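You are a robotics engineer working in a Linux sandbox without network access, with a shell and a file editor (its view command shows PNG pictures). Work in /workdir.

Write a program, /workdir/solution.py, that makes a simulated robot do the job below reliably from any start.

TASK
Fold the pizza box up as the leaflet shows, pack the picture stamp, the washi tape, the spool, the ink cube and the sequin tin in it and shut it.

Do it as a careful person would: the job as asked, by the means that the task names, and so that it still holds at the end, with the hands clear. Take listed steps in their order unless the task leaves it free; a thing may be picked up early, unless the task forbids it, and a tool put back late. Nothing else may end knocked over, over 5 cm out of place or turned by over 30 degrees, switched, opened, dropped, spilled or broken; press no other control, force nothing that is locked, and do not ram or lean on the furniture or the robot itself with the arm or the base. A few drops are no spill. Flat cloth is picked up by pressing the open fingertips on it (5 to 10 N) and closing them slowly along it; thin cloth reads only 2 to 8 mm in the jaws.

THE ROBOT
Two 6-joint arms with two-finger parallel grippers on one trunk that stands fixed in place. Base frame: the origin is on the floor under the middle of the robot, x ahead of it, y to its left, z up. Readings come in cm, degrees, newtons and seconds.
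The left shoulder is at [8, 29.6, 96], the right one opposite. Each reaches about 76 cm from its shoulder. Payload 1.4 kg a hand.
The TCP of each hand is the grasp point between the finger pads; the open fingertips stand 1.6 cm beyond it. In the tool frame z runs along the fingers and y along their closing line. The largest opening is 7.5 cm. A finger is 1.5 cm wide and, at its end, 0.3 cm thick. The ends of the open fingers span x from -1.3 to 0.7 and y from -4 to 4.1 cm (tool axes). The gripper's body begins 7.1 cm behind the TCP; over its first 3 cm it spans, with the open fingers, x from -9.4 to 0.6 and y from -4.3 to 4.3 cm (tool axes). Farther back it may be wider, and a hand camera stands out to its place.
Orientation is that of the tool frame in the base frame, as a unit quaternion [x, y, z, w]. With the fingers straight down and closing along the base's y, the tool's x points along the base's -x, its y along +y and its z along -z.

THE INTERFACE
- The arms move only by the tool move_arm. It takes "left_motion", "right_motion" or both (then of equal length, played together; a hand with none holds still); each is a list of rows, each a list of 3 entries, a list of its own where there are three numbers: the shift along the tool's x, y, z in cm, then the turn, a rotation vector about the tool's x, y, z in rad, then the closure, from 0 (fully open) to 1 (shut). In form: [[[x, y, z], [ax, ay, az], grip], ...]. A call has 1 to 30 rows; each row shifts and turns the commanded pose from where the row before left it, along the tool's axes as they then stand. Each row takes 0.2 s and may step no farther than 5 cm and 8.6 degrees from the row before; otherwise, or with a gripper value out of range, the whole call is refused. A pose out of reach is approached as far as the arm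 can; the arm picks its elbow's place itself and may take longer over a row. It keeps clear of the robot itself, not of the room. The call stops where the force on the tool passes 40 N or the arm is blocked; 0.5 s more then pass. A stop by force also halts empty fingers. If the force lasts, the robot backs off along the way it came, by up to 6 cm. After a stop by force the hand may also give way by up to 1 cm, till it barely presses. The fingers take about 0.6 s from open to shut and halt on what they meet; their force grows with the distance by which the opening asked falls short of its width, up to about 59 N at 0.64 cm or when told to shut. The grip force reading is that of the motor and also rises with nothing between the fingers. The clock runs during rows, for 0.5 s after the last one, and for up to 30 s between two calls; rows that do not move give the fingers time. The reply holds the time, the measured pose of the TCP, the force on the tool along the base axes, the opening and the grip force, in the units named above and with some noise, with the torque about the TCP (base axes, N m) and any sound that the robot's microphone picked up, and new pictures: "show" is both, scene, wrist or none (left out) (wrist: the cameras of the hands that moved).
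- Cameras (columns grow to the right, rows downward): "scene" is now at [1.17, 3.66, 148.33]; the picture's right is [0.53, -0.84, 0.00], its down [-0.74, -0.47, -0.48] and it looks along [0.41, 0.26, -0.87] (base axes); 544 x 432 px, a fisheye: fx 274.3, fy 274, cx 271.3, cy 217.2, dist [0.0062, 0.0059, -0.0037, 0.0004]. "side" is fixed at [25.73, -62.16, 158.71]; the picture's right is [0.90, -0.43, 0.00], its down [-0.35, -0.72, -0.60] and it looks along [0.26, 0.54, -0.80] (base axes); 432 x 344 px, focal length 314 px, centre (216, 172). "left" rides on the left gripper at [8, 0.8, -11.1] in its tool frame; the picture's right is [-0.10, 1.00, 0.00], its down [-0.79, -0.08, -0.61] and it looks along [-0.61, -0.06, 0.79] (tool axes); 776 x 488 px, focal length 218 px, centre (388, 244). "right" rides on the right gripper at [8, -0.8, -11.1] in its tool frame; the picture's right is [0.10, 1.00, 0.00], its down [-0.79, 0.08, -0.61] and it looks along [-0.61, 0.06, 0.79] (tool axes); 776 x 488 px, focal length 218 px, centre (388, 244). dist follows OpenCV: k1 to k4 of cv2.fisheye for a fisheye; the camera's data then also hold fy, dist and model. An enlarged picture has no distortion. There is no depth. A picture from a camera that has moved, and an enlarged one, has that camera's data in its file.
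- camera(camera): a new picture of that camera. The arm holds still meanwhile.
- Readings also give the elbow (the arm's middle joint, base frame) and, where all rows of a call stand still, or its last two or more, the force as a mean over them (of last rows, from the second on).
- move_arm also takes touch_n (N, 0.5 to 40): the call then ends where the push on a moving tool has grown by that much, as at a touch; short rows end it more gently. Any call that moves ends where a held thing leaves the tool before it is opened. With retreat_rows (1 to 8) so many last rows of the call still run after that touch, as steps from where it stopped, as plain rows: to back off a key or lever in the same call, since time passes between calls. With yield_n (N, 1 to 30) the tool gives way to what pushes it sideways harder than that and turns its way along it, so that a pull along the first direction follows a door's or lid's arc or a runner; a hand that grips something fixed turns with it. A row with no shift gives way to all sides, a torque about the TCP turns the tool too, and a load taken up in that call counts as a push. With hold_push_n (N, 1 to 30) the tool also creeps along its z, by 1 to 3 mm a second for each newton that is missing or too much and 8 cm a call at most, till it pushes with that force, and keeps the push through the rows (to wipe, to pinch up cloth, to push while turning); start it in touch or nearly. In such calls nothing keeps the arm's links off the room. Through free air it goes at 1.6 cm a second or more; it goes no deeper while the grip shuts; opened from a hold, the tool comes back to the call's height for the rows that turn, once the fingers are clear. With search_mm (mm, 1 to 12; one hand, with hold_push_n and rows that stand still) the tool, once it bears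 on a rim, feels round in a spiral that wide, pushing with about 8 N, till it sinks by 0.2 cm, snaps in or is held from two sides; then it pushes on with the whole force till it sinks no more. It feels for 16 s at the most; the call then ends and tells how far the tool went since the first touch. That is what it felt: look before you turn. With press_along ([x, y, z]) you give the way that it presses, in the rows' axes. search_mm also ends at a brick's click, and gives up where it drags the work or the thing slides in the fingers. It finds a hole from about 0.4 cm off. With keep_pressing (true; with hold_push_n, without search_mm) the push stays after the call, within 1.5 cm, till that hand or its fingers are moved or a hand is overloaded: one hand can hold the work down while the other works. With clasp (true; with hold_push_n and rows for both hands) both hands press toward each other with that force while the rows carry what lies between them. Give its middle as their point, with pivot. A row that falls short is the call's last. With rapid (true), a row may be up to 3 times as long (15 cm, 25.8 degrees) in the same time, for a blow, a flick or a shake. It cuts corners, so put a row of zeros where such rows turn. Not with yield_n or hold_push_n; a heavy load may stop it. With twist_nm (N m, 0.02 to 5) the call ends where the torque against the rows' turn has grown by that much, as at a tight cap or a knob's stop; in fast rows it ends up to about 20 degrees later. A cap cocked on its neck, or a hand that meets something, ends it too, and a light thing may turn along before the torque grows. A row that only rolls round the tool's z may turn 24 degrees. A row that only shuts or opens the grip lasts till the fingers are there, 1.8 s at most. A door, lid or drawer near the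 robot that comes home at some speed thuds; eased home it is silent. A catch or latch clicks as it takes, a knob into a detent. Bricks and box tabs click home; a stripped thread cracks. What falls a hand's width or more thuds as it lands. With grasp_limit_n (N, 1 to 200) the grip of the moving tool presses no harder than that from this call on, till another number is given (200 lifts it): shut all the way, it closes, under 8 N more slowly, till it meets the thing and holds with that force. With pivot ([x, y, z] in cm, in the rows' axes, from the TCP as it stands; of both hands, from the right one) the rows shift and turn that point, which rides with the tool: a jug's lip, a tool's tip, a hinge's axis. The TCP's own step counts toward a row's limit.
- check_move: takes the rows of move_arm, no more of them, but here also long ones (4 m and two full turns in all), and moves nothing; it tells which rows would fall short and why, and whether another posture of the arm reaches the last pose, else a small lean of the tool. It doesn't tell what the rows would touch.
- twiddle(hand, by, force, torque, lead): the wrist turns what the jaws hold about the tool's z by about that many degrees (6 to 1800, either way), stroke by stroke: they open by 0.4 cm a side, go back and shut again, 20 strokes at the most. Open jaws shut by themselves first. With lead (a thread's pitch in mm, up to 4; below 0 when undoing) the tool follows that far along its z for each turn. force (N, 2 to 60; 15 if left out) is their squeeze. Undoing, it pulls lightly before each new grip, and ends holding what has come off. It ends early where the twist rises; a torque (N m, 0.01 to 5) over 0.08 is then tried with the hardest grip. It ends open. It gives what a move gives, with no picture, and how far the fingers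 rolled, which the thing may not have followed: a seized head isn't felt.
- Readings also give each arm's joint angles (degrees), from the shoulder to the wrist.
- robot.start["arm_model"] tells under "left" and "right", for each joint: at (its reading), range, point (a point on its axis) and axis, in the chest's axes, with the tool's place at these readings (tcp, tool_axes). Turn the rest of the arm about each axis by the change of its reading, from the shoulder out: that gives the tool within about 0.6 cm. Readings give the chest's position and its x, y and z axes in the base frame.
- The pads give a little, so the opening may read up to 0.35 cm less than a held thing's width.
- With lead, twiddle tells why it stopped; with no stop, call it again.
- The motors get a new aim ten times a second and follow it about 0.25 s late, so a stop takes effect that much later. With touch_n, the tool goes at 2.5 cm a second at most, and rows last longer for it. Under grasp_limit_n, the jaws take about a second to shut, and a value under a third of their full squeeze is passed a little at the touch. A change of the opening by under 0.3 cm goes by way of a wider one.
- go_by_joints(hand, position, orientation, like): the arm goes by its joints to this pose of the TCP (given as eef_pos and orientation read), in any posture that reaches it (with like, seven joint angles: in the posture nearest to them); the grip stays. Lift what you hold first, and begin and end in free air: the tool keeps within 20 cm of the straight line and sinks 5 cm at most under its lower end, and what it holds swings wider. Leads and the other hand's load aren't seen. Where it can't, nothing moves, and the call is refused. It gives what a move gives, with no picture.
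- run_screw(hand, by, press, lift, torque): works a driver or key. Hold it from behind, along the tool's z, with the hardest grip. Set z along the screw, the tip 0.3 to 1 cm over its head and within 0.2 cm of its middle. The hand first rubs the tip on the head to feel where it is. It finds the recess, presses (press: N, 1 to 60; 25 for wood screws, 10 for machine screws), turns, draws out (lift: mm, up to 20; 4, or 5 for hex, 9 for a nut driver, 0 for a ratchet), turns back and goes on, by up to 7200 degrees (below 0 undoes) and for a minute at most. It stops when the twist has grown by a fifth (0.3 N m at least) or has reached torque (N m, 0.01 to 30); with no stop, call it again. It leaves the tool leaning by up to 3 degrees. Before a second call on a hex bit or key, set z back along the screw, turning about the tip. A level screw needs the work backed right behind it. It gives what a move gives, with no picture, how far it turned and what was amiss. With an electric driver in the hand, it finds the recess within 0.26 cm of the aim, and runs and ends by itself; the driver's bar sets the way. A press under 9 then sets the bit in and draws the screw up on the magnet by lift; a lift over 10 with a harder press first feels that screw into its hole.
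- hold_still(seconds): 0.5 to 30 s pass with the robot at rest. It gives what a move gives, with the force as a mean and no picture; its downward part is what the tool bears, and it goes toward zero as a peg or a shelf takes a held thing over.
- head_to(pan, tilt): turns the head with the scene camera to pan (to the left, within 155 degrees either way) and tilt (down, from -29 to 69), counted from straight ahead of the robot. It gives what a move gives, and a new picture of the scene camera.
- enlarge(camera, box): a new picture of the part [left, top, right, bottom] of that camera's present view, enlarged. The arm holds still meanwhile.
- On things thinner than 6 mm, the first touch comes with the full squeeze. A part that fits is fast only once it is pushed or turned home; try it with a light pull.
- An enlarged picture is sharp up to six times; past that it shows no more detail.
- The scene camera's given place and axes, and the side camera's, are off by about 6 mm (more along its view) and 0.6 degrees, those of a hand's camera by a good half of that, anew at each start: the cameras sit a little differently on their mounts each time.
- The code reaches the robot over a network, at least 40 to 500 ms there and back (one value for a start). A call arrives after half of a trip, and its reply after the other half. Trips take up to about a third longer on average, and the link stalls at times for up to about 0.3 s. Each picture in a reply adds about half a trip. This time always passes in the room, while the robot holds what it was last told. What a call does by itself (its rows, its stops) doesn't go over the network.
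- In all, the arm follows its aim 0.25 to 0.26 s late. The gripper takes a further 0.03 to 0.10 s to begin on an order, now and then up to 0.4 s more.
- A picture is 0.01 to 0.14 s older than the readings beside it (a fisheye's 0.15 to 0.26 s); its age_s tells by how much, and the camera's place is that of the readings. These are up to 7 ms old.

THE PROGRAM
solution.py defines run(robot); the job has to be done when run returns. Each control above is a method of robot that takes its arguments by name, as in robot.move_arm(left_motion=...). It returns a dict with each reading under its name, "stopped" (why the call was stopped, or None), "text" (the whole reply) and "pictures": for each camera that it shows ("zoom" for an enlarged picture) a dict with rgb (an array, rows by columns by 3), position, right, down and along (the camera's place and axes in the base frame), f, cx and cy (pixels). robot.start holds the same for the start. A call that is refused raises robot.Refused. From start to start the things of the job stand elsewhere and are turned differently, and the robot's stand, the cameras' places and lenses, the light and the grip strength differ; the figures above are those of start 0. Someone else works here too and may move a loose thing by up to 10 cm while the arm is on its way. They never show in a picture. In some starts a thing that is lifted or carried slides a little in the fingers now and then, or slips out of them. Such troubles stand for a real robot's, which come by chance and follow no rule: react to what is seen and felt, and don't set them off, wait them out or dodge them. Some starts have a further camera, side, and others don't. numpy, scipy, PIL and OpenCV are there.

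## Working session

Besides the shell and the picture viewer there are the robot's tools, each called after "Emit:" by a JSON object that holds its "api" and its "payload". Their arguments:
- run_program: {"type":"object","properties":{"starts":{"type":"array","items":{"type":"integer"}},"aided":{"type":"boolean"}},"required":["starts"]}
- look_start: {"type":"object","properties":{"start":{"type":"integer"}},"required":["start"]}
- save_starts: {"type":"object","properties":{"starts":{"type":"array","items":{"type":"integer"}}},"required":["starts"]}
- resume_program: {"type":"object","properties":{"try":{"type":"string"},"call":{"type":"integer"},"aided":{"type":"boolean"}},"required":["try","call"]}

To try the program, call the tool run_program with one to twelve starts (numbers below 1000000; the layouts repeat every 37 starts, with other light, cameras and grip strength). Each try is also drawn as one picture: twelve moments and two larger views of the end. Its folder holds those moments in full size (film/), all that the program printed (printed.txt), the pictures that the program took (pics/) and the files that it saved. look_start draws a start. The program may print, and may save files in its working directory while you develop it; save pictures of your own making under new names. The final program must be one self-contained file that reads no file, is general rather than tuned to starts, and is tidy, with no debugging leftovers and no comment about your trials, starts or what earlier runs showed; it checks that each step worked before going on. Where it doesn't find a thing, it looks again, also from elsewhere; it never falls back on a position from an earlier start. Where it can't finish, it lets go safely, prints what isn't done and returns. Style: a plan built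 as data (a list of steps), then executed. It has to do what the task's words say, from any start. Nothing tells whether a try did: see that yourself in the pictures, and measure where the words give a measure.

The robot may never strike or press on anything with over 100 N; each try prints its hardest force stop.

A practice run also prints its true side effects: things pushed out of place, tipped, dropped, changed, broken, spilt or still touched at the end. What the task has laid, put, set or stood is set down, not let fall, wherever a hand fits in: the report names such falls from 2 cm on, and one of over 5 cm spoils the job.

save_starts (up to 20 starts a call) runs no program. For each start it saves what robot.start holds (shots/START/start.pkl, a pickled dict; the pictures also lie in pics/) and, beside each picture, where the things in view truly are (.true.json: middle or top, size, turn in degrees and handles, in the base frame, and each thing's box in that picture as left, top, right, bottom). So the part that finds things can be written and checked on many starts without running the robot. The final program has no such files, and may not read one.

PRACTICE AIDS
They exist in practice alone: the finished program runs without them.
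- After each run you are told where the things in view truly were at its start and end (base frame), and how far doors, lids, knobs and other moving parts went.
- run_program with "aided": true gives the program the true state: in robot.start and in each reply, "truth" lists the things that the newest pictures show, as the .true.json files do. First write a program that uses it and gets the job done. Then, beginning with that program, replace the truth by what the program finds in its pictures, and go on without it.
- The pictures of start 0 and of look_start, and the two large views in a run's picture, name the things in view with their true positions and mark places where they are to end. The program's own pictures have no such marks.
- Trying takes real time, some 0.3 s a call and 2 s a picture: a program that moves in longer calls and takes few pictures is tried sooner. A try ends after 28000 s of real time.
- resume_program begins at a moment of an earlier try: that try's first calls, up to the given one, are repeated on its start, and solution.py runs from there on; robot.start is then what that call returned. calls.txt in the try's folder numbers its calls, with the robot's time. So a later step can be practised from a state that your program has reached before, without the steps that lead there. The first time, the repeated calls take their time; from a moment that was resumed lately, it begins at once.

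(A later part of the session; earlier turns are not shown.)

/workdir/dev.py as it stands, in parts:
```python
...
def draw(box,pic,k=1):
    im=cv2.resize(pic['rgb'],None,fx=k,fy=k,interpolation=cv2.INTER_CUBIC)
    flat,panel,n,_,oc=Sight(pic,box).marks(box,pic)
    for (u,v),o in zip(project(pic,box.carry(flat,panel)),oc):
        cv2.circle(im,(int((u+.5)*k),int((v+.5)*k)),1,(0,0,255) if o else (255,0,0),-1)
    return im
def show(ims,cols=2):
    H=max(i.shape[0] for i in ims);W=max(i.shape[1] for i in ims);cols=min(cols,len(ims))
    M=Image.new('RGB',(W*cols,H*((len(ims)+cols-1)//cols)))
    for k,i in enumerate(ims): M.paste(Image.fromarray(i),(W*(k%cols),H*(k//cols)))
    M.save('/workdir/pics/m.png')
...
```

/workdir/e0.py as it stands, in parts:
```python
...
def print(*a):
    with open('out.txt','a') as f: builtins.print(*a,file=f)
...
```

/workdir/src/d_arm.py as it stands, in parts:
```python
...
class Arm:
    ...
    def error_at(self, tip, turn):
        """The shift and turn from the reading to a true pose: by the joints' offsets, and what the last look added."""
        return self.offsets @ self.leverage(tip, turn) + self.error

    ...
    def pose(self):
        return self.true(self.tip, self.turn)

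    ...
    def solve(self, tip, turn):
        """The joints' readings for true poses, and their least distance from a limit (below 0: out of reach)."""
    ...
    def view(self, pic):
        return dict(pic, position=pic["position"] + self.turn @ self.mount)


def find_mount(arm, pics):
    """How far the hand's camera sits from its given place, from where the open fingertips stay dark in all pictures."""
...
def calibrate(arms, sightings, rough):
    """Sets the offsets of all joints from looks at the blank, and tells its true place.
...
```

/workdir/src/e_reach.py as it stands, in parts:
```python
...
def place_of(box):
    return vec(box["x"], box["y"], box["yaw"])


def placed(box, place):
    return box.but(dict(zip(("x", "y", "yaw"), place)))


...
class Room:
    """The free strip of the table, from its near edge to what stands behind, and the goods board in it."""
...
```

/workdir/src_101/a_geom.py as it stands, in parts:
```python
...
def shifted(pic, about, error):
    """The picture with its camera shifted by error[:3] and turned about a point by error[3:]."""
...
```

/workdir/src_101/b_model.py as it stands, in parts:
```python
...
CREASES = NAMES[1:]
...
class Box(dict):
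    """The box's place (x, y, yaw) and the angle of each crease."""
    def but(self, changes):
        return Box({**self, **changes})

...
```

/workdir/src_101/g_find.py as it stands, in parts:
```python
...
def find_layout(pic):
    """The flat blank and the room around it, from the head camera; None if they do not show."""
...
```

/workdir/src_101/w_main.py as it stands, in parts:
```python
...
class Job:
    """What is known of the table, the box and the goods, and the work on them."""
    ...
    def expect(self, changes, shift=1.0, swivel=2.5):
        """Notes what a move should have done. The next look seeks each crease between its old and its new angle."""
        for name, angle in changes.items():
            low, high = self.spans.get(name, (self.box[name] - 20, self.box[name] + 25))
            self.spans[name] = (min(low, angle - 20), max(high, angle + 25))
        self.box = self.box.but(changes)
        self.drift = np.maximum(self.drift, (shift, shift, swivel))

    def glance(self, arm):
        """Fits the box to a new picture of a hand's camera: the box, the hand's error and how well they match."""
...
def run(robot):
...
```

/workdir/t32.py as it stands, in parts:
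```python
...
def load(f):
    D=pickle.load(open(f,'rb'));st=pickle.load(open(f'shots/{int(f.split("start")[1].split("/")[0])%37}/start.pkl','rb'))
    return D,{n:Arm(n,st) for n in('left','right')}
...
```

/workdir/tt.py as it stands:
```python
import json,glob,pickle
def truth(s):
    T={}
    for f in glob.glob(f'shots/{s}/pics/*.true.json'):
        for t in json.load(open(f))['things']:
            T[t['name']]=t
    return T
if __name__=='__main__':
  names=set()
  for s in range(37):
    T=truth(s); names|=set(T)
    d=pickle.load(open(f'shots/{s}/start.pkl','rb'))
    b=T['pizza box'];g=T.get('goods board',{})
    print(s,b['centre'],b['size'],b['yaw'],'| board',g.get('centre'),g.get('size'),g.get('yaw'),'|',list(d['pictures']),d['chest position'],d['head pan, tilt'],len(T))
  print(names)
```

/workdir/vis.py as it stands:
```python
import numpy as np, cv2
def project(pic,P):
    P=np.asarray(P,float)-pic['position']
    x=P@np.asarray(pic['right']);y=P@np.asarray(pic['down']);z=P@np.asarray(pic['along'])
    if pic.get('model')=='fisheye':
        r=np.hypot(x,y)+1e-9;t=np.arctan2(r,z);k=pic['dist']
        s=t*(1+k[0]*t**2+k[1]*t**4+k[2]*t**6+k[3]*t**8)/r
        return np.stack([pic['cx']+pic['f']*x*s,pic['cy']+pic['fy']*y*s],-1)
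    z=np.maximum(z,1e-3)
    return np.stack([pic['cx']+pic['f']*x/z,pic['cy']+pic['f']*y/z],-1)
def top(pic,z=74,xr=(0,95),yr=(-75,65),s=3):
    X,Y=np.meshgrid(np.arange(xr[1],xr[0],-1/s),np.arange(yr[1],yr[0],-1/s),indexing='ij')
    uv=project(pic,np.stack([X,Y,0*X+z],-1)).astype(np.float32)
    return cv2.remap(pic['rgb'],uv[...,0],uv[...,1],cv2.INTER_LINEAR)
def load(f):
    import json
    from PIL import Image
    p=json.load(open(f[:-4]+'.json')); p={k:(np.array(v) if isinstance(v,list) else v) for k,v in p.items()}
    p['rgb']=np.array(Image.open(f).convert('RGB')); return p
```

View /workdir/runs/103_start201/film.png

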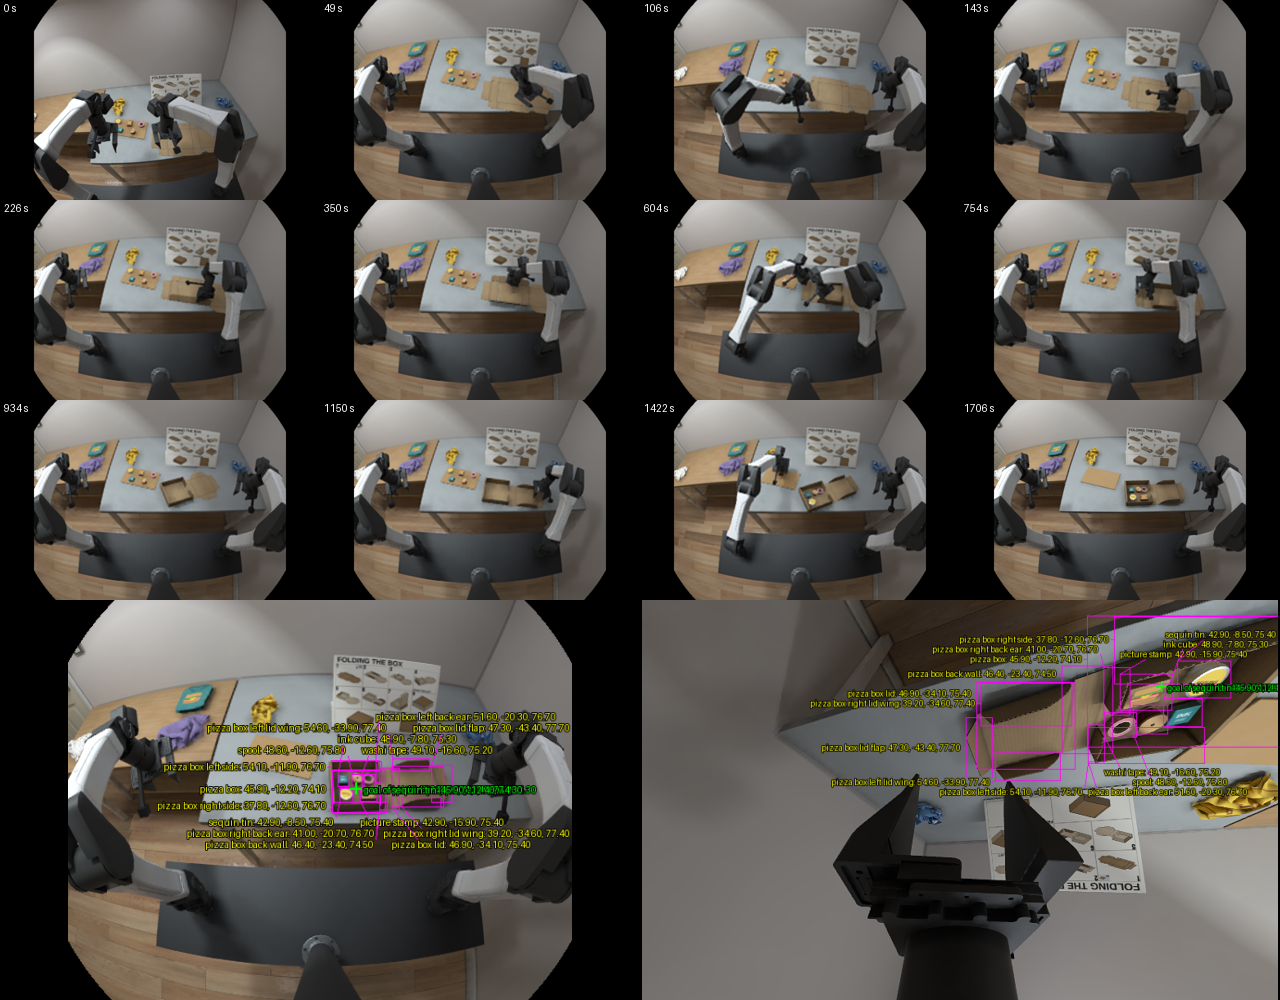

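```bash
cd /workdir && cat src/h_lid.py; ls runs/103_start201/pics | tail -24 | tr '\n' ' '; tail -42 runs/103_start201/calls.txt | tr '\n' '|'
```

```text
# The lid.


def swung(box, swing):
    """The box with its lid swung up from the table by this angle, shared out as the two creases take it."""
    lid = np.interp(swing, (12, 50, 100, 190), (0, 10, 10, 100))
    return box.but({"back": swing - lid, "lid": lid})


def swing_of(box):
    return box["back"] + box["lid"]


class LiftLid(Task):
    """Lifts the lid and the back wall off the table by a wing, which pivots between the fingertips."""

    name = "back wall"
    HIGHEST = 54

    def done(self, job):
        return swing_of(job.box) > 8

    def grip(self, box, key, swing, z=0.0, width=0.0):
        hand, flip, pitch = key
        tip = swung(box, swing).point(7.69 if hand == "right" else -7.69, 25, 2.6, "lid")
        return tip + Z * z, Pinch(box, f"{hand} wing", 0, flip, pitch, 0).upright, width

    def ways(self, box):
        ways, now = [], swing_of(box)
        for key in product(("right", "left"), (1, -1), (0, 12, 25, 35)):
            poses = [self.grip(box, key, now, 6, WIDEST), *(self.grip(box, key, s) for s in (now, 30, self.HIGHEST))]
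            if not clashes(raised_edges(swung(box, self.HIGHEST), f"{key[0]} wing"), poses[-1]):
                ways.append(Way(key, poses, 0.1 * key[2]))
        return steadied(ways, clamps(box, (0, 22, 36)))

    def attempt(self, job, arm, key):
        box, body, now, rest = job.box, job.body, swing_of(job.box), 20
        body.move(arm, self.grip(box, key, now, 4, 3), self.grip(box, key, now, 0, 3), grasp_limit_n=200)
        body.move(arm, *[self.grip(box, key, now)] * 8, grasp_limit_n=9)
        body.move(arm, *(self.grip(box, key, swing) for swing in np.linspace(now, self.HIGHEST, 7)), pace=0.8)
        body.wait(8)
        body.move(arm, *(self.grip(box, key, swing) for swing in np.linspace(self.HIGHEST, rest, 6)), pace=1)
        body.move(arm, *[self.grip(box, key, rest, 0, 2.5)] * 4, self.grip(box, key, rest, 6, 2.5))
        job.expect({"back": rest - 4, "lid": 0})


class ShutLid(Task):
    """Slips the fingers under the lid's end and swings it over, while the other hand holds the front wall.

    Then one finger keeps the lid down and the other backs the box, and the hand at the front tucks the flap in.
    """

    name = "lid"
    attempts = 5

    def __init__(self):
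        self.rest = None

    def done(self, job):
        return swing_of(job.box) > 168 and job.box["flap"] > 80

    @staticmethod
    def sprung(box):
        """Whether the lid was bent over before and has sprung back."""
        return box["lid"] > 25

    @staticmethod
    def righting(box, pinch, back, gap=0.0):
        """The pose that has pushed the back wall this far by the foot of a bent lid."""
        x, z = pinch.place(box.but({"back": back}).point(0, 15.8, -0.2, "lid"))
        return pinch.inner(x + gap, z + gap, -30, 3.5)

    def reaching(self, box, pinch):
        """The poses that bring the fingers behind the lid, wherever it rests."""
        if self.sprung(box):
            return [self.righting(box, pinch, box["back"], gap) for gap in (6, 2, 0.5)]
        if swing_of(box) > 55:
            x, z = pinch.place(box.point(0, 26.5, 0, "lid"))
            return [pinch.middle(x + gap, z + gap, -42, 0) for gap in (5, 2, 0.5)]
        x, z = pinch.place(box.point(0, 30.07, 0, "lid"))
        return [pinch.middle(*at, -42, 0) for at in ((x + 2.5, z + 6), (x + 2, max(0.3, z - 6)), (x - 1.5, max(0.3, z - 6)))]

    @staticmethod
    def behind(box, pinch, swing):
        """The pose that has pushed the lid this far."""
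        if swing < 62:
            x, z = pinch.place(swung(box, swing).point(0, 30.07, 0, "lid"))
            return pinch.middle(x - 3.5 * cos(62) + 0.3, z - 3.5 * sin(62), -42, 0)
        return pinch.middle(*pinch.place(swung(box, swing).point(0, 26.5, -0.2, "lid")), -42, 0)

    @staticmethod
    def rise(swing):
        """How far above the hinge the rear hand's finger meets the lid."""
        return -5.8 * sin(swing) / cos(swing)

    @staticmethod
    def backing(pinch, rise, gap=-0.6):
        """The pose with one fingertip on the lid and the other behind the back wall."""
        return pinch.outer(CARD / 2 + gap, 0.5 + rise, -37)

    @staticmethod
    def tucking(box, pinch, swing, flap, gap=0.0):
        x, z = pinch.place(swung(box, swing).but({"flap": flap}).point(0, 32.5, -0.3 - gap, "flap"))
        return pinch.middle(x, z, -35, 0)

    @staticmethod
    def stopping(pinch):
        return pinch.outer(0.15, 4.1, -45, 2.3)

    @staticmethod
    def watching(pinch):
        return pinch.middle(7, 12, -35, WIDEST)

    def ways(self, box):
        def poses(pinch):
            return [*self.reaching(box, pinch)[:2], *(self.behind(box, pinch, swing) for swing in (60, 90)),
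                    *(self.backing(pinch, rise) for rise in (11, 0))]

        rests = []
        for rest in clamps(box, (0, 22, 36)):
            if rest.key[:2] == ("front", 0):
                pinch = Pinch(box, *rest.key)
                rests.append(rest._replace(poses=[*rest.poses, self.stopping(pinch), self.watching(pinch),
                                                  self.tucking(box, pinch, 171, 105)]))
        return steadied(pinch_ways(box, "back", (0,), poses, NAMES), rests, 5)

    def approach(self, job, arm, way, rest):
        self.rest, helper = rest.key, job.other(arm)
        if not self.sprung(job.box):
            return super().approach(job, arm, way, rest)
        for hand, pose in ((helper, self.watching(Pinch(job.box, *rest.key))), (arm, job.in_room(way.poses[0]))):
            job.go(hand, pose)
            job.look(hand, views=[None])

    def attempt(self, job, arm, key):
        helper, rest = job.other(arm), self.rest
        try:
            self.tuck(job, arm, helper, rest, *self.swing_over(job, arm, key, helper, rest))
        except Stopped:
            job.expect({"back": 20, "lid": 0}, 3, 6)
        tip, turn = arm.pose()
        away = Pinch(job.box, "back", *key).out
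        job.body.move(arm, *((tip + up * Z + out * away, turn, WIDEST) for up, out in ((1.5, 1), (5, 13))), pace=1)
        job.body.move(helper, self.watching(Pinch(job.box, *rest)), pace=1)
        job.expect({"back": 55, "lid": 55, "flap": 65})
        job.expect({"back": 88, "lid": 90, "flap": 90})

    @staticmethod
    def confirm(job, helper, swing, **others):
        """The lid's swing as the front hand sees it."""
        job.expect({"back": 88, "lid": swing - 88, **others})
        if not job.look(helper, views=[None]) or abs(swing_of(job.box) - swing) > 16:
            raise Stopped
        return swing_of(job.box)

    def swing_over(self, job, arm, key, helper, rest):
        """Brings the lid down to ajar. Tells the rear hand's crease and rise."""
        box, move = job.box, job.body.move
        back, front = Pinch(box, "back", *key), Pinch(box, *rest)
        if self.sprung(box):
            move(helper, front.outer(3, 4.3, -45, 2.3), self.stopping(front), pace=0.8)
            move(arm, *self.reaching(box, back)[1:],
                 *(self.righting(box, back, angle) for angle in np.linspace(box["back"], 90, 6)), pace=0.5)
        else:
            swings = np.linspace(swing_of(box) + 5, max(90, swing_of(box)), 9)
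            move(arm, *self.reaching(box, back)[1:], *(self.behind(box, back, swing) for swing in swings), pace=0.9)
            job.resting = None
            move(helper, *(front.outer(0.15, *pose) for pose in ((3.2, 0, 1.3), (3.6, -4, 3.4), (4.1, -32, 3.4))),
                 self.stopping(front), pace=0.4)
            move(arm, self.backing(back, 11, 0.5), self.backing(back, 6, 1.4), pace=0.6)
        if not move(arm, self.backing(back, 3.6, 1.4), self.backing(back, 3.4, 0.5), pace=0.6):
            raise Stopped
        rise = 3.4 + 0.85 * (self.rise(150) - self.rise(self.confirm(job, helper, 143)))
        move(arm, self.backing(back, rise, 0.5), self.backing(back, rise, -1), pace=0.4)
        return back, rise

    def tuck(self, job, arm, helper, rest, back, rise):
        """Pushes the flap in till its edge is seen to clear the front wall, and draws it down behind that."""
        body, front = job.body, Pinch(job.box, *rest)
        body.move(helper, front.outer(4.5, 4.5, -45, 2.3), front.middle(4.5, 10, -35, 0))
        swing = self.confirm(job, helper, 155)
        box, front, sunk = job.box, Pinch(job.box, *rest), self.rise(swing) - rise
        body.move(helper, self.tucking(box, front, swing, box["flap"], 2))
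        body.move(helper, *(self.tucking(box, front, swing, flap) for flap in np.linspace(box["flap"], 106, 5)), pace=0.5)
        tip, turn, _ = self.tucking(box, front, 159, 110)
        body.move_both({arm: [self.backing(back, self.rise(157) - sunk)], helper: [(tip, turn, 0)]}, pace=0.4)
        for _ in range(5):
            self.confirm(job, helper, 160, flap=98)
            x, z = Pinch(job.box, *rest).place(job.box.point(0, 34.25, 0, "flap"))
            if x < -1:
                break
            rise = min(6 - z, max(0, z + 2.2 - front.place(tip)[1]))
            tip = tip - front.out * min(1, 0.9 * (x + 1.6)) + Z * np.clip(rise, -1, 1)
            body.move(helper, (tip, turn, 0), pace=0.3)
        else:
            raise Stopped
        tip = tip - Z * (z - 4)
        body.move_both({arm: [self.backing(back, self.rise(167) - sunk)], helper: [(tip, turn, 0)]}, pace=0.4)
        for rise in self.rise(168) - sunk - np.arange(0, 1.5, 0.25):
            if not body.move(arm, self.backing(back, rise)) or arm.force[2] > 8:
                break
        tip = tip + 2.5 * front.out + 0.3 * Z
        body.move_both({arm: [self.backing(back, rise - 0.3)], helper: [(tip, turn, 0)]}, pace=0.5)
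        body.move(helper, front.middle(2, 9, -35, 0))
        self.confirm(job, helper, 172, flap=95)
        if job.box["flap"] < 80:
            raise Stopped
        body.move(helper, front.middle(-2.8, 9.5, -35, 0), *[front.middle(-2.8, 5.1, -35, 0)] * 8 * PAUSE, pace=0.7)

    def check(self, job, arm, way):
        job.look(job.other(arm))


class PressRidge(Task):
    """Presses on the front wall, so that its tabs end at the bottom of their slots."""

    name = "front wall"

    def __init__(self):
        self.pressed = False

    def done(self, job):
        if swing_of(job.box) < 155:
            raise Trouble("the lid has sprung open again")
        return self.pressed

    @staticmethod
    def over(box, key, z):
        yaw, lean = key
        return box.point(0, -8.4, z + 0.4 * sin(lean)), hand_turn(box["yaw"] + yaw, lean, box["yaw"] + yaw), WIDEST

    def ways(self, box):
        return [Way(key, [self.over(box, key, z) for z in (12, 5, 0.8)], 0.2 * key[1]) for key in product((90, -90), (0, 12))]

    def attempt(self, job, arm, key):
        box, body = job.box, job.body
        body.move(arm, self.over(box, key, 8), self.over(box, key, 5.9), pace=1)
        body.bear_down(arm, [self.over(box, key, z) for z in np.arange(5.7, 3.3, -0.3)], -20 * Z)
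        body.wait(10)
        body.move(arm, self.over(box, key, 7), pace=0.5)
        self.pressed = True
740_right.json 740_right.png 745_right.json 745_right.png 752_left.json 752_left.png 755_right.json 755_right.png 761_left.json 761_left.png 764_left.json 764_left.png 767_left.json 767_left.png 770_right.json 770_right.png 776_left.json 776_left.png 779_left.json 779_left.png 783_right.json 783_right.png 791_right.json 791_right.png 689 1507.3 s move_arm|690 1511.7 s move_arm|691 1516.2 s move_arm|692 1516.4 s camera|693 1519.8 s move_arm|694 1523.1 s move_arm|695 1523.3 s camera|696 1530.5 s move_arm|697 1535.4 s move_arm|698 1538.9 s move_arm|699 1543.2 s move_arm|700 1545.4 s move_arm|701 1545.6 s camera|702 1572.8 s move_arm|703 1575.7 s move_arm|704 1575.9 s camera|705 1588.2 s move_arm|706 1588.3 s camera|707 1594.8 s move_arm|708 1597.3 s move_arm|709 1597.5 s camera|710 1605.1 s move_arm|711 1609.2 s move_arm|712 1612.5 s move_arm|713 1616.8 s move_arm|714 1618.9 s move_arm|715 1619.1 s camera|716 1645.7 s move_arm|717 1648.6 s move_arm|718 1648.8 s camera|719 1674.0 s move_arm|720 1679.4 s move_arm|721 1679.6 s camera|722 1682.0 s move_arm|723 1683.9 s move_arm|724 1684.8 s move_arm|725 1685.7 s move_arm|726 1696.4 s hold_still|727 1698.7 s move_arm|728 1700.2 s move_arm|729 1700.4 s camera|730 1706.2 s move_arm|
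```

```bash
cd /workdir && sed -n 655,690p runs/103_start201/calls.txt | tr '\n' '|'; python3 - <<'EOF'
import glob,cv2,numpy as np
F=sorted(glob.glob('runs/103_start201/pics/*.png'))[-16:]
T=[]
for f in F:
    i=cv2.resize(cv2.imread(f),(388,244));cv2.putText(i,f.split('/')[-1],(5,20),0,.6,(0,255,255),2);T.append(i)
cv2.imwrite('pics/m.png',np.vstack([np.hstack(T[k:k+4]) for k in range(0,16,4)]))
EOF
```

```text
655 1416.3 s camera|656 1418.3 s move_arm|657 1418.5 s camera|658 1422.1 s move_arm|659 1426.2 s move_arm|660 1428.7 s move_arm|661 1431.9 s move_arm|662 1432.1 s camera|663 1434.0 s move_arm|664 1436.9 s move_arm|665 1440.2 s move_arm|666 1442.5 s move_arm|667 1442.7 s camera|668 1443.7 s camera|669 1449.2 s move_arm|670 1449.4 s camera|671 1453.0 s move_arm|672 1455.7 s move_arm|673 1455.8 s camera|674 1457.6 s move_arm|675 1461.5 s move_arm|676 1466.7 s move_arm|677 1475.3 s hold_still|678 1478.3 s move_arm|679 1480.6 s move_arm|680 1482.5 s move_arm|681 1482.7 s camera|682 1488.3 s move_arm|683 1493.0 s move_arm|684 1499.0 s move_arm|685 1499.2 s camera|686 1502.8 s move_arm|687 1504.9 s move_arm|688 1506.2 s move_arm|689 1507.3 s move_arm|690 1511.7 s move_arm|
```

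View /workdir/pics/m.png

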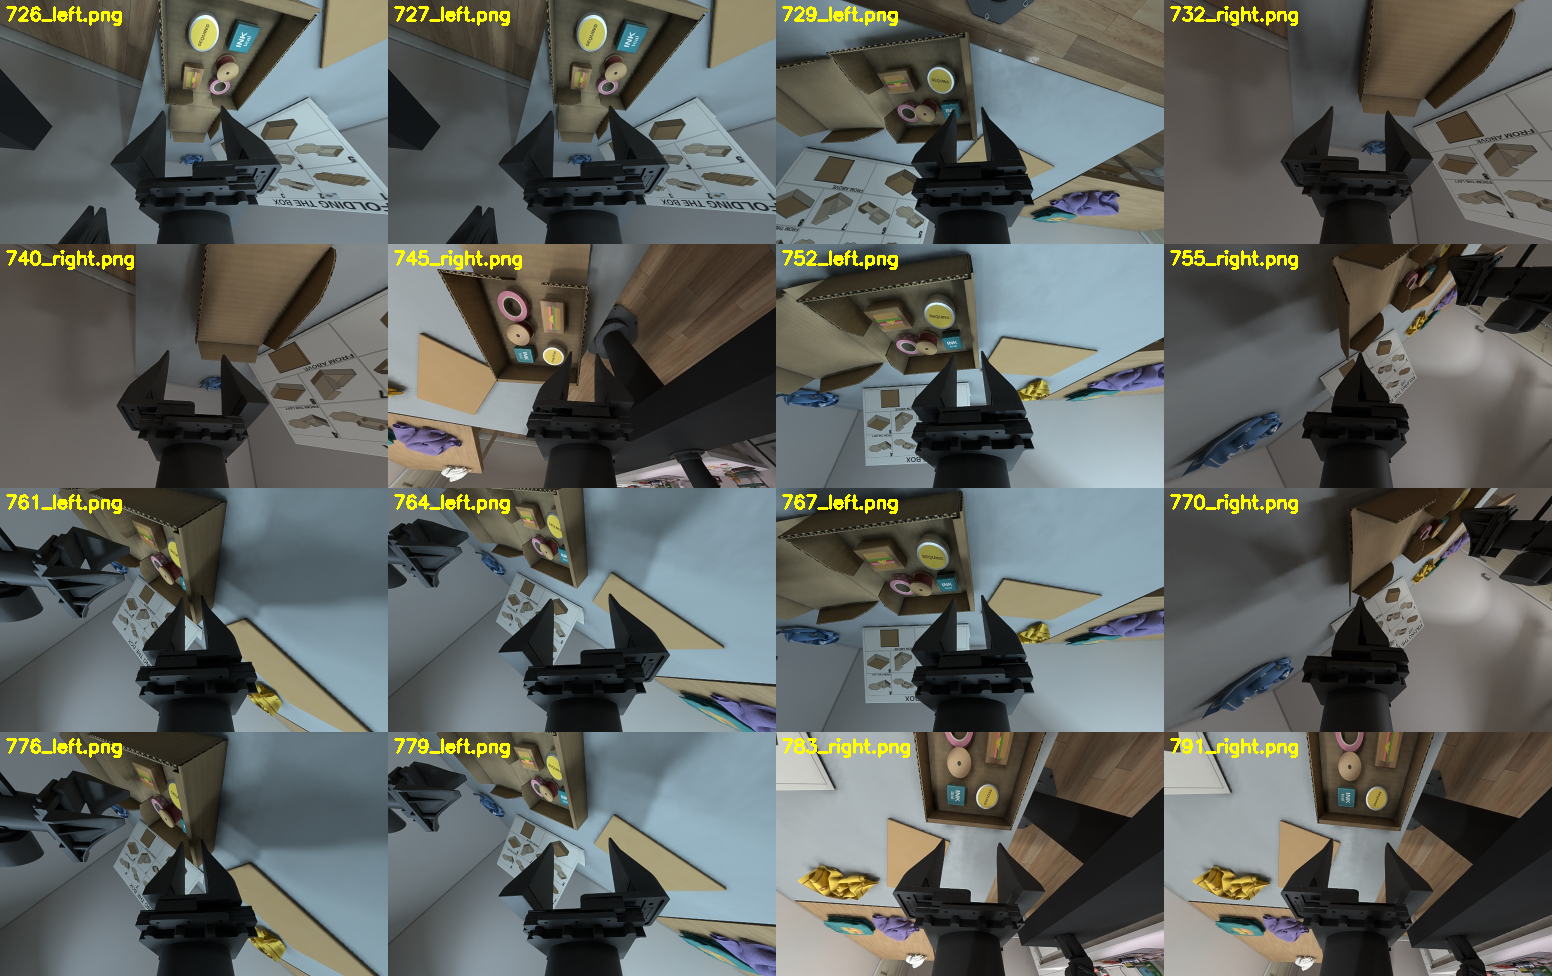

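```bash
cd /workdir && cat sim.py dev.py; cat runs/103_start201/pics/729_left.json; echo; ls runs/103_start201/pics/*.png | head -34 | xargs -n1 basename | tr '\n' ' '; sed -n 1,94p src/c_fit.py
```

```text
from dev import *
import dev,sys
from multiprocessing import Pool
cv2.setNumThreads(1)
G=vars(dev)
exec(open('src/x_dbg.py').read(),G);exec(open('e0.py').read(),G)
exec('def tboard'+open('e0_old.py').read().split('def tboard')[1].split('def calib')[0])
NEAR=[33,33,28,18,28,38,23,33,23,33,33,18,28,28,23,28,33,33,28,28,18,23,28,33,23,33,28,23,18,28,23,23,23,23,18,18,28]
SV=pickle.load(open('runs/033_start14/survey.pkl','rb'))
class Fake:
    class Refused(Exception): pass
    def __init__(s,n):
        s.start=pickle.load(open(f'shots/{n}/start.pkl','rb'));s.start['truth']=list(truth(n).values())
        s.arms={a:Arm(a,s.start) for a in('left','right')};s.r=dict(s.start,stopped=None,text='');s.clock=0;s.bad=0;s.held=0
    def move_arm(s,**k):
        json.dumps(k);r=s.r=dict(s.r)
        for n,a in s.arms.items():
            rows=k.get(n+'_motion')
            if not rows: continue
            p=np.array(r[n+'_eef_pos']);R=Rotation.from_quat(r[n+'_orientation']).as_matrix();worst=99
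            for sh,tu,g in rows:
                assert np.linalg.norm(sh)<=5.0 and np.degrees(np.linalg.norm(tu))<=8.6,(sh,tu)
                p=p+R@sh;R=R@spin(np.degrees(tu));j,m=a.solve(p+R@TIP,R)
                if m<worst: worst=m;w=(p.round(0),j.round(0))
            if worst<-14 and V: print('   margin',n,worst.round(0),*w)
            s.bad+=worst<-14
            r[n+'_eef_pos']=p;r[n+'_orientation']=Rotation.from_matrix(R).as_quat();r[n+'_width']=max(7.5*(1-g),s.held,6.9*(k.get('grasp_limit_n')==18))
            if m>-50: r[n+'_joint angles']=np.insert(j,2,0)
        s.clock+=.2*len(rows or [0]*len(k.get('left_motion',[])))+.8
        return r
    def hold_still(s,seconds): return s.r
    def camera(s,camera): return dict(s.r,pictures={camera:s.start['pictures'][camera]})
    def head_to(s,**k): json.dumps(k);return dict(s.r,pictures={'scene':SV['scene']})
    def enlarge(s,**k): json.dumps(k);return dict(s.r,pictures={'zoom':SV['zoom']})
SMOKE=sys.argv[1:]==['smoke']
def look(job,arm,views=0): job.robot.r.clock+=.5;job.spans={};return True
_look=Job.look;Job.look=look
_seat=RollIn.seat
def seat(s,body,*a): body.clicks=2;_seat(s,body,*a)
RollIn.seat=seat
_at=Pack.attempt
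def at(s,job,arm,key):
    if V: print(s.name,arm.name,key)
    job.robot.r.held=s.width(key[0]);_at(s,job,arm,key);job.robot.r.held=0
Pack.attempt=at
V=len(sys.argv)==2;G['print']=print
Body.note=G['_note']
def one(n):
    out=[];t=time.time();T=truth(n)
    if not V: G['print']=lambda *a:out.append(' '.join(map(str,a)))
    def survey(job):
        job.box=truebox(n);job.room=Room(NEAR[n]+.5,NEAR[n]+35.5,tboard(T))
        for a in job.body.arms: a.mount=np.zeros(3)
    def spot(s,*a):
        b=s.job.room.board;q,dy={'picture stamp':((-3.4,0),6),'washi tape':((-3.7,9.2),0),'spool':((3.8,4.5),0),'ink cube':((3.9,-5),-9),'sequin tin':((-3.4,-9.3),0)}[s.name]
        return s.job.goods.setdefault(s.name,(spin(Z*b[2])@vec(*q,0)+vec(*b[:2],BOARD_TOP),b[2]+dy))
    Job.survey=survey;Pack.spot=spot
    f=Fake(n);G['_run'](G['Counted'](f))
    print(n,f'cpu {time.time()-t:.0f} clock {f.clock:.0f} bad {f.bad}',''.join('|' if o[:4]=='done' else o[6]+('p' if 'press' in o else 'c') if o[:5]=='shift' else '' if o[:4]=='room' else ' '+o[11:50] for o in out),flush=True)
if SMOKE:
    G['find_mount']=lambda *a:np.zeros(3)
    job=Job(G['Counted'](Fake(14)));job.survey()
    for g in GOODS: Pack(g).prepare(job)
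    job.body.right.read(job.robot.start);_look(job,job.body.right);_look(job,job.body.right)
elif __name__=='__main__': Pool(2).map(one,list(map(int,sys.argv[1:])) or range(37),1)
import glob,json,pickle,time
from PIL import Image
for f in sorted(glob.glob('/workdir/src/[a-w]_*.py')): exec(compile(open(f).read(),f,'exec'))
np.set_printoptions(precision=2,suppress=True,linewidth=170)
from vis import load
from tt import truth
def draw(box,pic,k=1):
    im=cv2.resize(pic['rgb'],None,fx=k,fy=k,interpolation=cv2.INTER_CUBIC)
    flat,panel,n,_,oc=Sight(pic,box).marks(box,pic)
    for (u,v),o in zip(project(pic,box.carry(flat,panel)),oc):
        cv2.circle(im,(int((u+.5)*k),int((v+.5)*k)),1,(0,0,255) if o else (255,0,0),-1)
    return im
def show(ims,cols=2):
    H=max(i.shape[0] for i in ims);W=max(i.shape[1] for i in ims);cols=min(cols,len(ims))
    M=Image.new('RGB',(W*cols,H*((len(ims)+cols-1)//cols)))
    for k,i in enumerate(ims): M.paste(Image.fromarray(i),(W*(k%cols),H*(k//cols)))
    M.save('/workdir/pics/m.png')
def truebox(s):
    T=truth(s);b=T['pizza box'];P=[];Q=[]
    for n,q in {'':(0,0),' right side':(10.71,0),' left side':(-10.71,0),' back wall':(0,11.24),' front wall':(0,-11.23),' inner wall':(0,-16.96),' lid':(0,21.92),' lid flap':(0,32.15),' right back ear':(10.7,11.18),' right front ear':(10.7,-11.24),' left front ear':(-10.7,-11.24),' right lid wing':(9.69,22.26)}.items():
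        if 'pizza box'+n in T: P.append(complex(*T['pizza box'+n]['centre'][:2]));Q.append(complex(*q))
    P=np.array(P);Q=np.array(Q);r=((P-P.mean())*np.conj(Q-Q.mean())).sum();r/=abs(r);c=P.mean()-r*Q.mean()
    return flat_box(c.real,c.imag,np.degrees(np.angle(r)))
{"position": [31.34, -4.87, 94.06], "right": [-0.2119, 0.9712, -0.1092], "down": [0.7235, 0.2311, 0.6505], "along": [0.657, 0.0588, -0.7517], "f": 217.5, "cx": 388.0, "cy": 244.0, "age_s": 0.107}
000_left.png 000_right.png 000_scene.png 000_side.png 004_scene.png 007_zoom.png 009_zoom.png 011_zoom.png 012_right.png 015_right.png 017_right.png 020_right.png 023_right.png 026_right.png 029_right.png 032_right.png 034_right.png 039_zoom.png 041_zoom.png 043_zoom.png 044_left.png 047_left.png 049_left.png 052_left.png 055_left.png 058_left.png 060_left.png 064_left.png 066_left.png 069_scene.png 070_zoom.png 071_scene.png 072_zoom.png 073_scene.png # Fitting the box's edges to pictures.


class Sight:
    """A picture made ready for fitting: where it shows card, where the dark robot, and where any edge."""

    def __init__(self, pic, box, room=None):
        self.pic = pic
        self.logs = np.log(cv2.GaussianBlur(pic["rgb"].astype(np.float32), (0, 0), 0.7) + 10)
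        warmth, light = self.logs[..., 0] - self.logs[..., 2], self.logs[..., 1]
        on_card = (self.outline(box, pic) > 0) & (warmth > 0.3)
        card, lit = (np.median(warmth[on_card]), np.percentile(light[on_card], 80)) if on_card.any() else (0.55, 5)
        self.brown = np.clip((warmth - card + 0.27) / 0.12, -1, 1)
        dark = ((self.brown < 0) & (light < lit - 0.65)).astype(np.uint8)
        self.free = 1 - cv2.dilate(cv2.erode(dark, np.ones((7, 7))), np.ones((13, 13))).astype(np.float32)
        self.gain = self.brown * self.free
        if room:
            rows, columns = np.indices(warmth.shape)[..., None]
            rays = ray(pic, columns, rows)
            points = pic["position"] + rays * (TABLE - pic["position"][2]) / np.minimum(rays[..., 2:], -1e-3)
            self.gain[~room.bare(points) & (self.gain > 0)] = 0

    @staticmethod
    def outline(box, camera):
        """The pixels that the box covers."""
        mask = np.zeros(camera["rgb"].shape[:2], np.uint8)
        points = box.carry(np.vstack([MARK_AT + Z * CARD / 2, MARK_AT - Z * CARD / 2]), np.tile(MARK_PANEL, 2))
        uv = (project(camera, points) * 4).round().astype(np.int32)
        ahead = np.where((points - camera["position"]) @ camera["along"] > 1, np.tile(MARK_PANEL, 2), -1)
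        for panel in set(ahead) - {-1}:
            cv2.fillConvexPoly(mask, cv2.convexHull(uv[ahead == panel]), 1, shift=2)
        return mask

    def marks(self, box, camera):
        """The edge marks in view: flat place, panel, normal in the picture, weight, and whether card lies beyond."""
        eye, middle = camera["position"], box.carry(MARK_AT, MARK_PANEL)
        face, cut = (((box.carry(MARK_AT + way, MARK_PANEL) - middle) * (eye - middle)).sum(1) for way in (Z, MARK_OUT))
        bend = np.array([0.0] + [box[name] for name in CREASES])[np.maximum(MARK_PANEL, MARK_BEYOND)]
        border, rim = np.sign(face)[:, None] * CARD / 2, MARK_BEYOND < 0
        mitre = np.where(rim, 0, np.tan(np.radians(bend.clip(-90, 90) / 2)))[:, None] * MARK_OUT
        near, far = rim | (abs(bend) > 25), rim & (cut > 0)
        flat = np.vstack([(MARK_AT + border * (Z - mitre))[near], (MARK_AT - border * Z)[far]])
        out, panel = (np.concatenate([column[near], column[far]]) for column in (MARK_OUT, MARK_PANEL))
        points = box.carry(flat, panel)
        uv, ahead, inward = (project(camera, box.carry(flat + way, panel))
                             for way in (0, 0.1 * np.cross(Z, out), -0.1 * out))
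        normal = unit((ahead - uv)[:, ::-1] * (1, -1))
        normal *= np.sign(((uv - inward) * normal).sum(1))[:, None]
        others = np.arange(len(NAMES)) != panel[:, None]
        hidden = ((box.crossings(eye, points, 0.05) < -0.3) & others).any(1)
        beside = points + 0.2 * (normal[:, :1] * camera["right"] + normal[:, 1:] * camera["down"])
        on_card = (~np.isnan(box.crossings(eye, beside, 0.1)) & others).any(1)
        on_card[:near.sum()] |= far[near]
        keep = ~hidden & ((points - eye) @ camera["along"] > 2) & (sample(self.free, uv[None])[0] > 0.99)
        crowd = np.exp(-((uv[keep, None] - uv[keep]) ** 2).sum(-1) / 60).sum(1)
        return flat[keep], panel[keep], normal[keep], 1 / crowd, on_card[keep]

    def profiles(self, uv, normal, on_card, reach):
        """For each mark and each step along its normal, how much the picture looks like its edge (0 to 1)."""
        steps = np.arange(-reach - 3, reach + 4.0)[:, None]
        lines = [uv[:, None] + steps * normal[:, None] + k * normal[:, None, ::-1] * (1, -1) for k in (-3, -1, 1, 3)]
        logs = np.array([sample(self.logs, line) for line in lines])
        brown, free = (np.mean([sample(image, line) for line in lines], 0) for image in (self.brown, self.free))
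        contrast = abs(logs[:, :, 4:-2] - logs[:, :, 2:-4]).max(-1).mean(0)
        edge = contrast ** 3 / (contrast ** 3 + 0.11 ** 3) * (0.75 + 0.25 * np.minimum(1, 2 * contrast))
        before, after = (brown[:, :-6] + brown[:, 1:-5]) / 2, (brown[:, 5:-1] + brown[:, 6:]) / 2
        suits = np.where(on_card[:, None], 0.45 + 0.3 * np.maximum(before, after), 0.5 + 0.3 * before - 0.2 * after)
        return edge * suits * (free[:, 3:-3] > 0.99)

    def evidence(self, box, camera):
        """How well the picture bears the box out: card and edges where it has them count for it, else against."""
        flat, panel, normal, weight, on_card = self.marks(box, camera)
        if len(flat) < 12:
            return -50.0, {}
        found = self.profiles(project(camera, box.carry(flat, panel)), normal, on_card, 2).max(1)
        match = {NAMES[i]: np.average(found[panel == i] > 0.3, weights=weight[panel == i]) for i in set(panel)}
        match["all"] = np.average(found > 0.3, weights=weight)
        return 2.5 * weight @ (found - 0.33) + self.gain[self.outline(box, camera) > 0].sum() / 120, match


class Fit:
    """The box and the camera's error that explain a picture best, starting from what was known with its doubts."""

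    def __init__(self, sight, box, about, error, doubt, loose):
        self.sight, self.base, self.about, self.names = sight, box, about, list(loose)
        self.known = np.r_[error, [box[name] for name in loose]]
        self.doubt = np.maximum(np.r_[doubt, list(loose.values())], 1e-3)
        self.values = self.known.copy()
        self.chance = np.random.default_rng(0)

    def state(self, values):
        return self.base.but(dict(zip(self.names, values[6:]))), shifted(self.sight.pic, self.about, values[:6])

    def surprise(self, values):
```

Emit:
{"api": "save_starts", "payload": {"starts": [201,208,217,206]}}

```text
shots/201: start.pkl, pics/000_scene.true.json, pics/000_right.true.json, pics/000_left.true.json, pics/000_side.true.json
shots/208: start.pkl, pics/000_scene.true.json, pics/000_right.true.json, pics/000_left.true.json, pics/000_side.true.json
shots/217: start.pkl, pics/000_scene.true.json, pics/000_right.true.json, pics/000_left.true.json, pics/000_side.true.json
shots/206: start.pkl, pics/000_scene.true.json, pics/000_right.true.json, pics/000_left.true.json, pics/000_side.true.json
```

```bash
cd /workdir && cat > rp.py <<'EOF'
# replay of a clean run's pictures:  R=Replay('103_start201')
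from dev import *
import dev,sys,os
np.set_printoptions(precision=1,suppress=True,linewidth=200)
class Replay:
    class Refused(Exception): pass
    def __init__(s,run):
        s.run=run;s.start=pickle.load(open(f'shots/{run.split("start")[1]}/start.pkl','rb'))
        s.F=[f for f in sorted(glob.glob(f'runs/{run}/pics/*.png'),key=lambda f:int(os.path.basename(f).split('_')[0])) if '/000_' not in f]
        s.job=job=Job(s);s.cam={}
        for a in job.body.arms:
            p=s.start['pictures'][a.name];s.cam[a.name]=(a.turn.T@(p['position']-a.tip),a.turn.T@np.c_[p['right'],p['down'],p['along']])
        c=f'runs/{run}/cal.pkl'
        if not os.path.exists(c):
            job.box,job.room=find_layout(s.pic(s.F[0]));rough=place_of(job.box);S=[];zs=[]
            for f in s.F[1:]:
                if 'scene' in f: break
                if 'zoom' in f: zs.append(s.pic(f));continue
                a=s.at(f);job.drift=(2,2,4) if zs else (.7,.7,1.5)
                if zs: a.mount=find_mount(a,zs);zs=[]
                if job.look(a,views=[None]):
                    S.append((a,a.pose(),a.error_at(*a.pose()),place_of(job.box)));print(f[-13:],a.joints,a.error,end='\n' if '-v' in sys.argv else '\r');job.box=placed(job.box,calibrate(job.body.arms,S,rough))
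            pickle.dump((dict(job.box),vars(job.room),[(a.mount,a.offsets) for a in job.body.arms]),open(c,'wb'));print()
        b,r,m=pickle.load(open(c,'rb'));job.box=Box(b);job.room=Room(0,0,0);vars(job.room).update(r);job.doubt=(.2,.2,.2,.7,.7,.35)
        for a,(a.mount,a.offsets) in zip(job.body.arms,m): pass
    def file(s,n): return next(f for f in s.F if int(os.path.basename(f).split('_')[0])==n)
    def pic(s,f):
        d=json.load(open(f[:-3]+'json'));d={k:np.array(v) if isinstance(v,list) else v for k,v in d.items()};d['rgb']=np.array(Image.open(f).convert('RGB'));return d
    def at(s,f):
        f=s.file(f) if isinstance(f,int) else f
        a=getattr(s.job.body,f.split('_')[-1][:-4]);s.now=p=s.pic(f);o,R=s.cam[a.name]
        a.turn=Rotation.from_matrix(np.c_[p['right'],p['down'],p['along']]@R.T).as_matrix();a.tip=p['position']-a.turn@o
        a.joints=a.solve(a.tip,a.turn)[0]+a.offsets;return a
    def camera(s,camera): return {'pictures':{camera:s.now}}
    def look(s,n,keys=('back','lid','flap')):
        a=s.at(n);job=s.job;sp=dict(job.spans);b,e,m=job.glance(a);job.glance=lambda a:(b,e,m);ok=job.look(a,views=[None]);del job.glance
        print(n,a.name[0],ok,place_of(b),*[f"{k} {b[k]:.0f}/{m.get(k,-1):.1f}" for k in keys],'all %.2f'%m.get('all',0),list(job.spans))
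        s.shown=shifted(a.view(s.now),a.tip,e);return cv2.resize(draw(b,s.shown),(582,366),interpolation=cv2.INTER_AREA)
FOLDED={k:90. for k in CREASES};FOLDED.update(back=0,lid=0,flap=52)
EOF
cat > t40.py <<'EOF'
from rp import *
R=Replay('103_start201');j=R.job;print([a.offsets for a in j.body.arms])
j.box=placed(j.box.but(FOLDED),(42,-10,200));j.drift=(5,5,15);I=[]
I+=[R.look(726),R.look(729),R.look(732)]
j.expect({'back':16,'lid':0});I+=[R.look(740),R.look(745)]
j.box=placed(j.box,(46,-12,183));j.expect({},1.5,4);I+=[R.look(752),R.look(755)]
show(I[1:],3)
EOF
python3 t40.py | tr '\r' '\n' | tail -9
```

```text
[array([-1.7,  0.1,  0.8,  4.2,  0.3,  2.5]), array([ 1.8, -0.4,  0.8, -0.3,  1.3, -2.6])]
726 l True [ 42.7  -9.7 202.6] back 0/-1.0 lid 0/0.9 flap 52/1.0 all 0.87 []
729 l True [ 42.6  -9.7 202.9] back -0/-1.0 lid 1/1.0 flap 54/1.0 all 0.95 []
732 r True [ 42.7  -9.8 202.9] back -0/-1.0 lid 1/1.0 flap 54/1.0 all 0.98 []
740 r True [ 42.5 -10.2 203.5] back 15/-1.0 lid -1/1.0 flap 55/1.0 all 0.99 ['back']
745 r True [ 42.6  -9.9 203.5] back 15/0.9 lid -1/-1.0 flap 55/-1.0 all 0.95 []
752 l True [ 45.1  -9.8 184.6] back 13/1.0 lid -1/0.9 flap 56/1.0 all 0.95 []
755 r True [ 45.  -10.2 184.6] back 13/1.0 lid -1/0.9 flap 60/0.9 all 0.94 []
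```

View /workdir/pics/m.png

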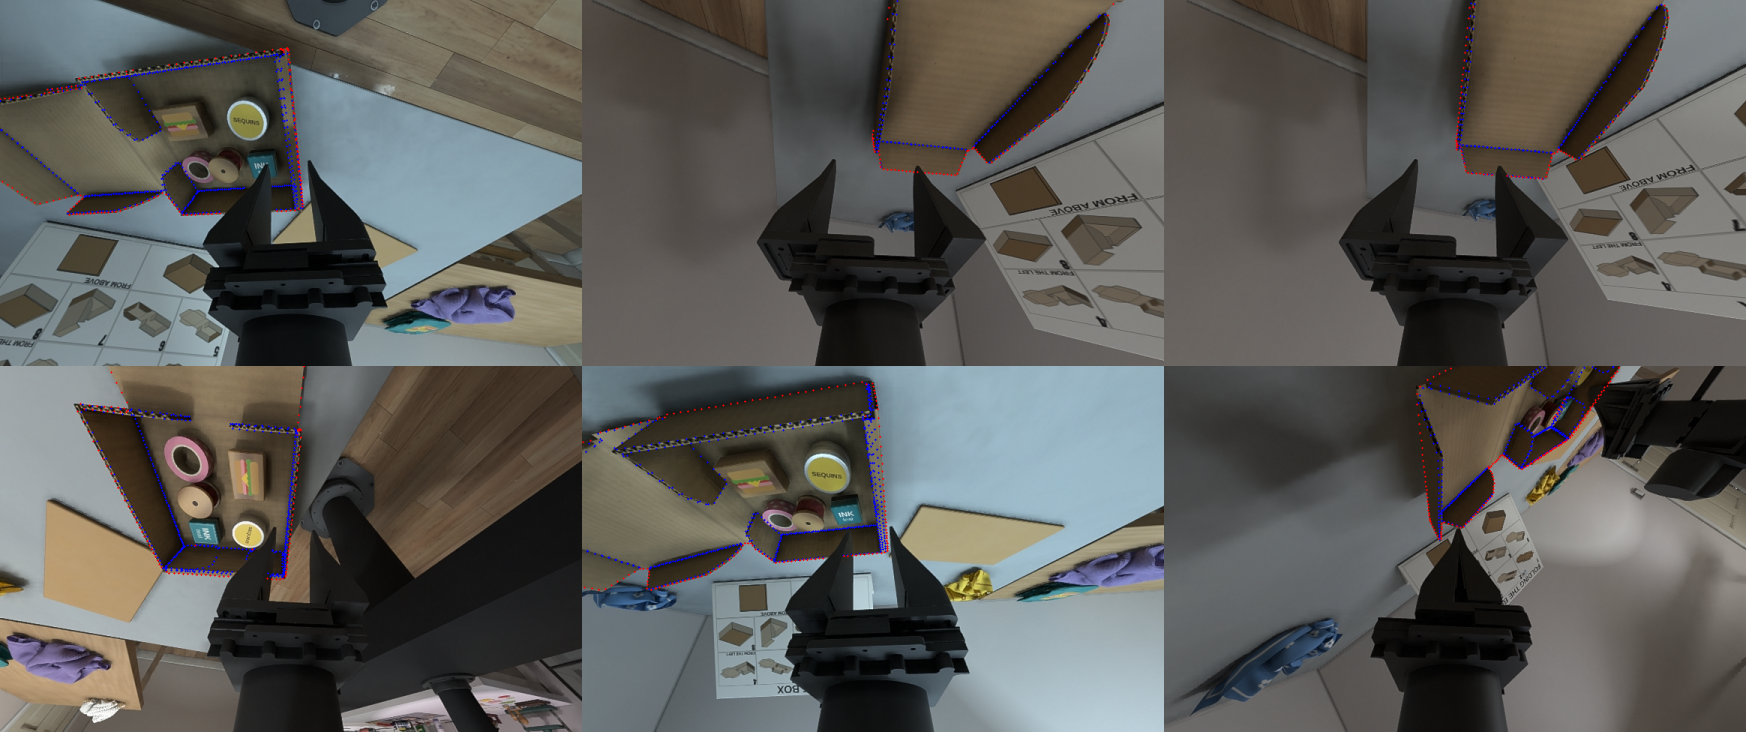

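```bash
cd /workdir && cat > t40.py <<'EOF'
from rp import *
R=Replay('103_start201');j=R.job
K=('back','lid','flap','right back ear','left back ear','right side','left side')
j.box=placed(j.box.but(FOLDED),(42,-10,200));j.drift=(5,5,15);I=[]
E={k:90 for k in K[3:]}
for n in 726,729,732: j.expect(E,.2,.5);R.look(n,K)
j.expect({'back':16,'lid':0});R.look(740,K);R.look(745,K)
j.box=placed(j.box,(46,-12,183));j.expect(E,1.5,4);R.look(752,K);R.look(755,K)
for n in 761,764,767,770,776,779:
    j.expect({'back':10,'lid':0},2,4);I+=[R.look(n,K)]
C=[cv2.resize(R.pic(R.file(n))['rgb'][y:y+183,x:x+291],(582,366),interpolation=cv2.INTER_CUBIC) for n,x,y in((729,60,90),(752,20,90),(767,20,90))]
show([np.clip(c*1.6,0,255).astype(np.uint8) for c in C]+I[:1]+I[2:4],3)
EOF
python3 t40.py | sed 's/right /R/g;s/left /L/g;s/back ear/be/g'
```

```text
726 l True [ 42.7  -9.6 202.5] back 0/-1.0 lid 0/0.9 flap 52/1.0 Rbe 93/0.8 Lbe 88/1.0 Rside 90/0.9 Lside 92/1.0 all 0.87 []
729 l True [ 42.6  -9.6 202.9] back -0/-1.0 lid 1/1.0 flap 54/1.0 Rbe 93/1.0 Lbe 90/1.0 Rside 91/1.0 Lside 90/1.0 all 0.95 []
732 r True [ 42.7  -9.8 202.9] back -0/-1.0 lid 1/1.0 flap 54/1.0 Rbe 90/-1.0 Lbe 90/-1.0 Rside 90/-1.0 Lside 90/-1.0 all 0.99 ['Rbe', 'Lbe', 'Rside', 'Lside']
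740 r True [ 42.6 -10.1 203.3] back 14/-1.0 lid -1/1.0 flap 55/1.0 Rbe 90/-1.0 Lbe 90/-1.0 Rside 90/-1.0 Lside 90/-1.0 all 0.99 ['Rbe', 'Lbe', 'Rside', 'Lside', 'back']
745 r True [ 42.6  -9.9 203.3] back 17/0.9 lid -1/-1.0 flap 55/-1.0 Rbe 91/1.0 Lbe 91/1.0 Rside 89/1.0 Lside 89/1.0 all 0.95 []
752 l True [ 45.1  -9.7 184.6] back 14/1.0 lid -2/0.9 flap 56/1.0 Rbe 91/1.0 Lbe 88/1.0 Rside 90/1.0 Lside 90/0.9 all 0.96 []
755 r True [ 45.  -10.2 184.6] back 13/1.0 lid -1/0.9 flap 60/1.0 Rbe 91/1.0 Lbe 89/1.0 Rside 90/-1.0 Lside 90/1.0 all 0.94 []
761 l True [ 45.  -10.8 184.1] back 9/-1.0 lid -5/0.8 flap 59/0.8 Rbe 92/0.7 Lbe 90/1.0 Rside 90/1.0 Lside 90/0.9 all 0.86 ['back']
764 l True [ 45.  -10.8 184.4] back 9/-1.0 lid -4/0.9 flap 59/1.0 Rbe 92/0.9 Lbe 90/1.0 Rside 91/1.0 Lside 90/1.0 all 0.94 ['back']
767 l True [ 45.2 -10.7 184.5] back 7/0.9 lid -2/0.9 flap 58/1.0 Rbe 91/1.0 Lbe 89/1.0 Rside 90/1.0 Lside 90/0.9 all 0.95 []
770 r True [ 45.  -10.9 184.7] back 11/1.0 lid -7/1.0 flap 55/0.7 Rbe 91/1.0 Lbe 90/1.0 Rside 89/-1.0 Lside 90/1.0 all 0.89 []
776 l True [ 45.  -11.2 184.2] back 8/-1.0 lid -4/0.9 flap 55/0.9 Rbe 91/0.6 Lbe 90/1.0 Rside 91/1.0 Lside 89/0.9 all 0.85 ['back']
779 l True [ 45.1 -11.4 184.5] back 6/-1.0 lid -1/1.0 flap 54/1.0 Rbe 92/1.0 Lbe 90/0.9 Rside 90/1.0 Lside 90/1.0 all 0.96 ['back']
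```

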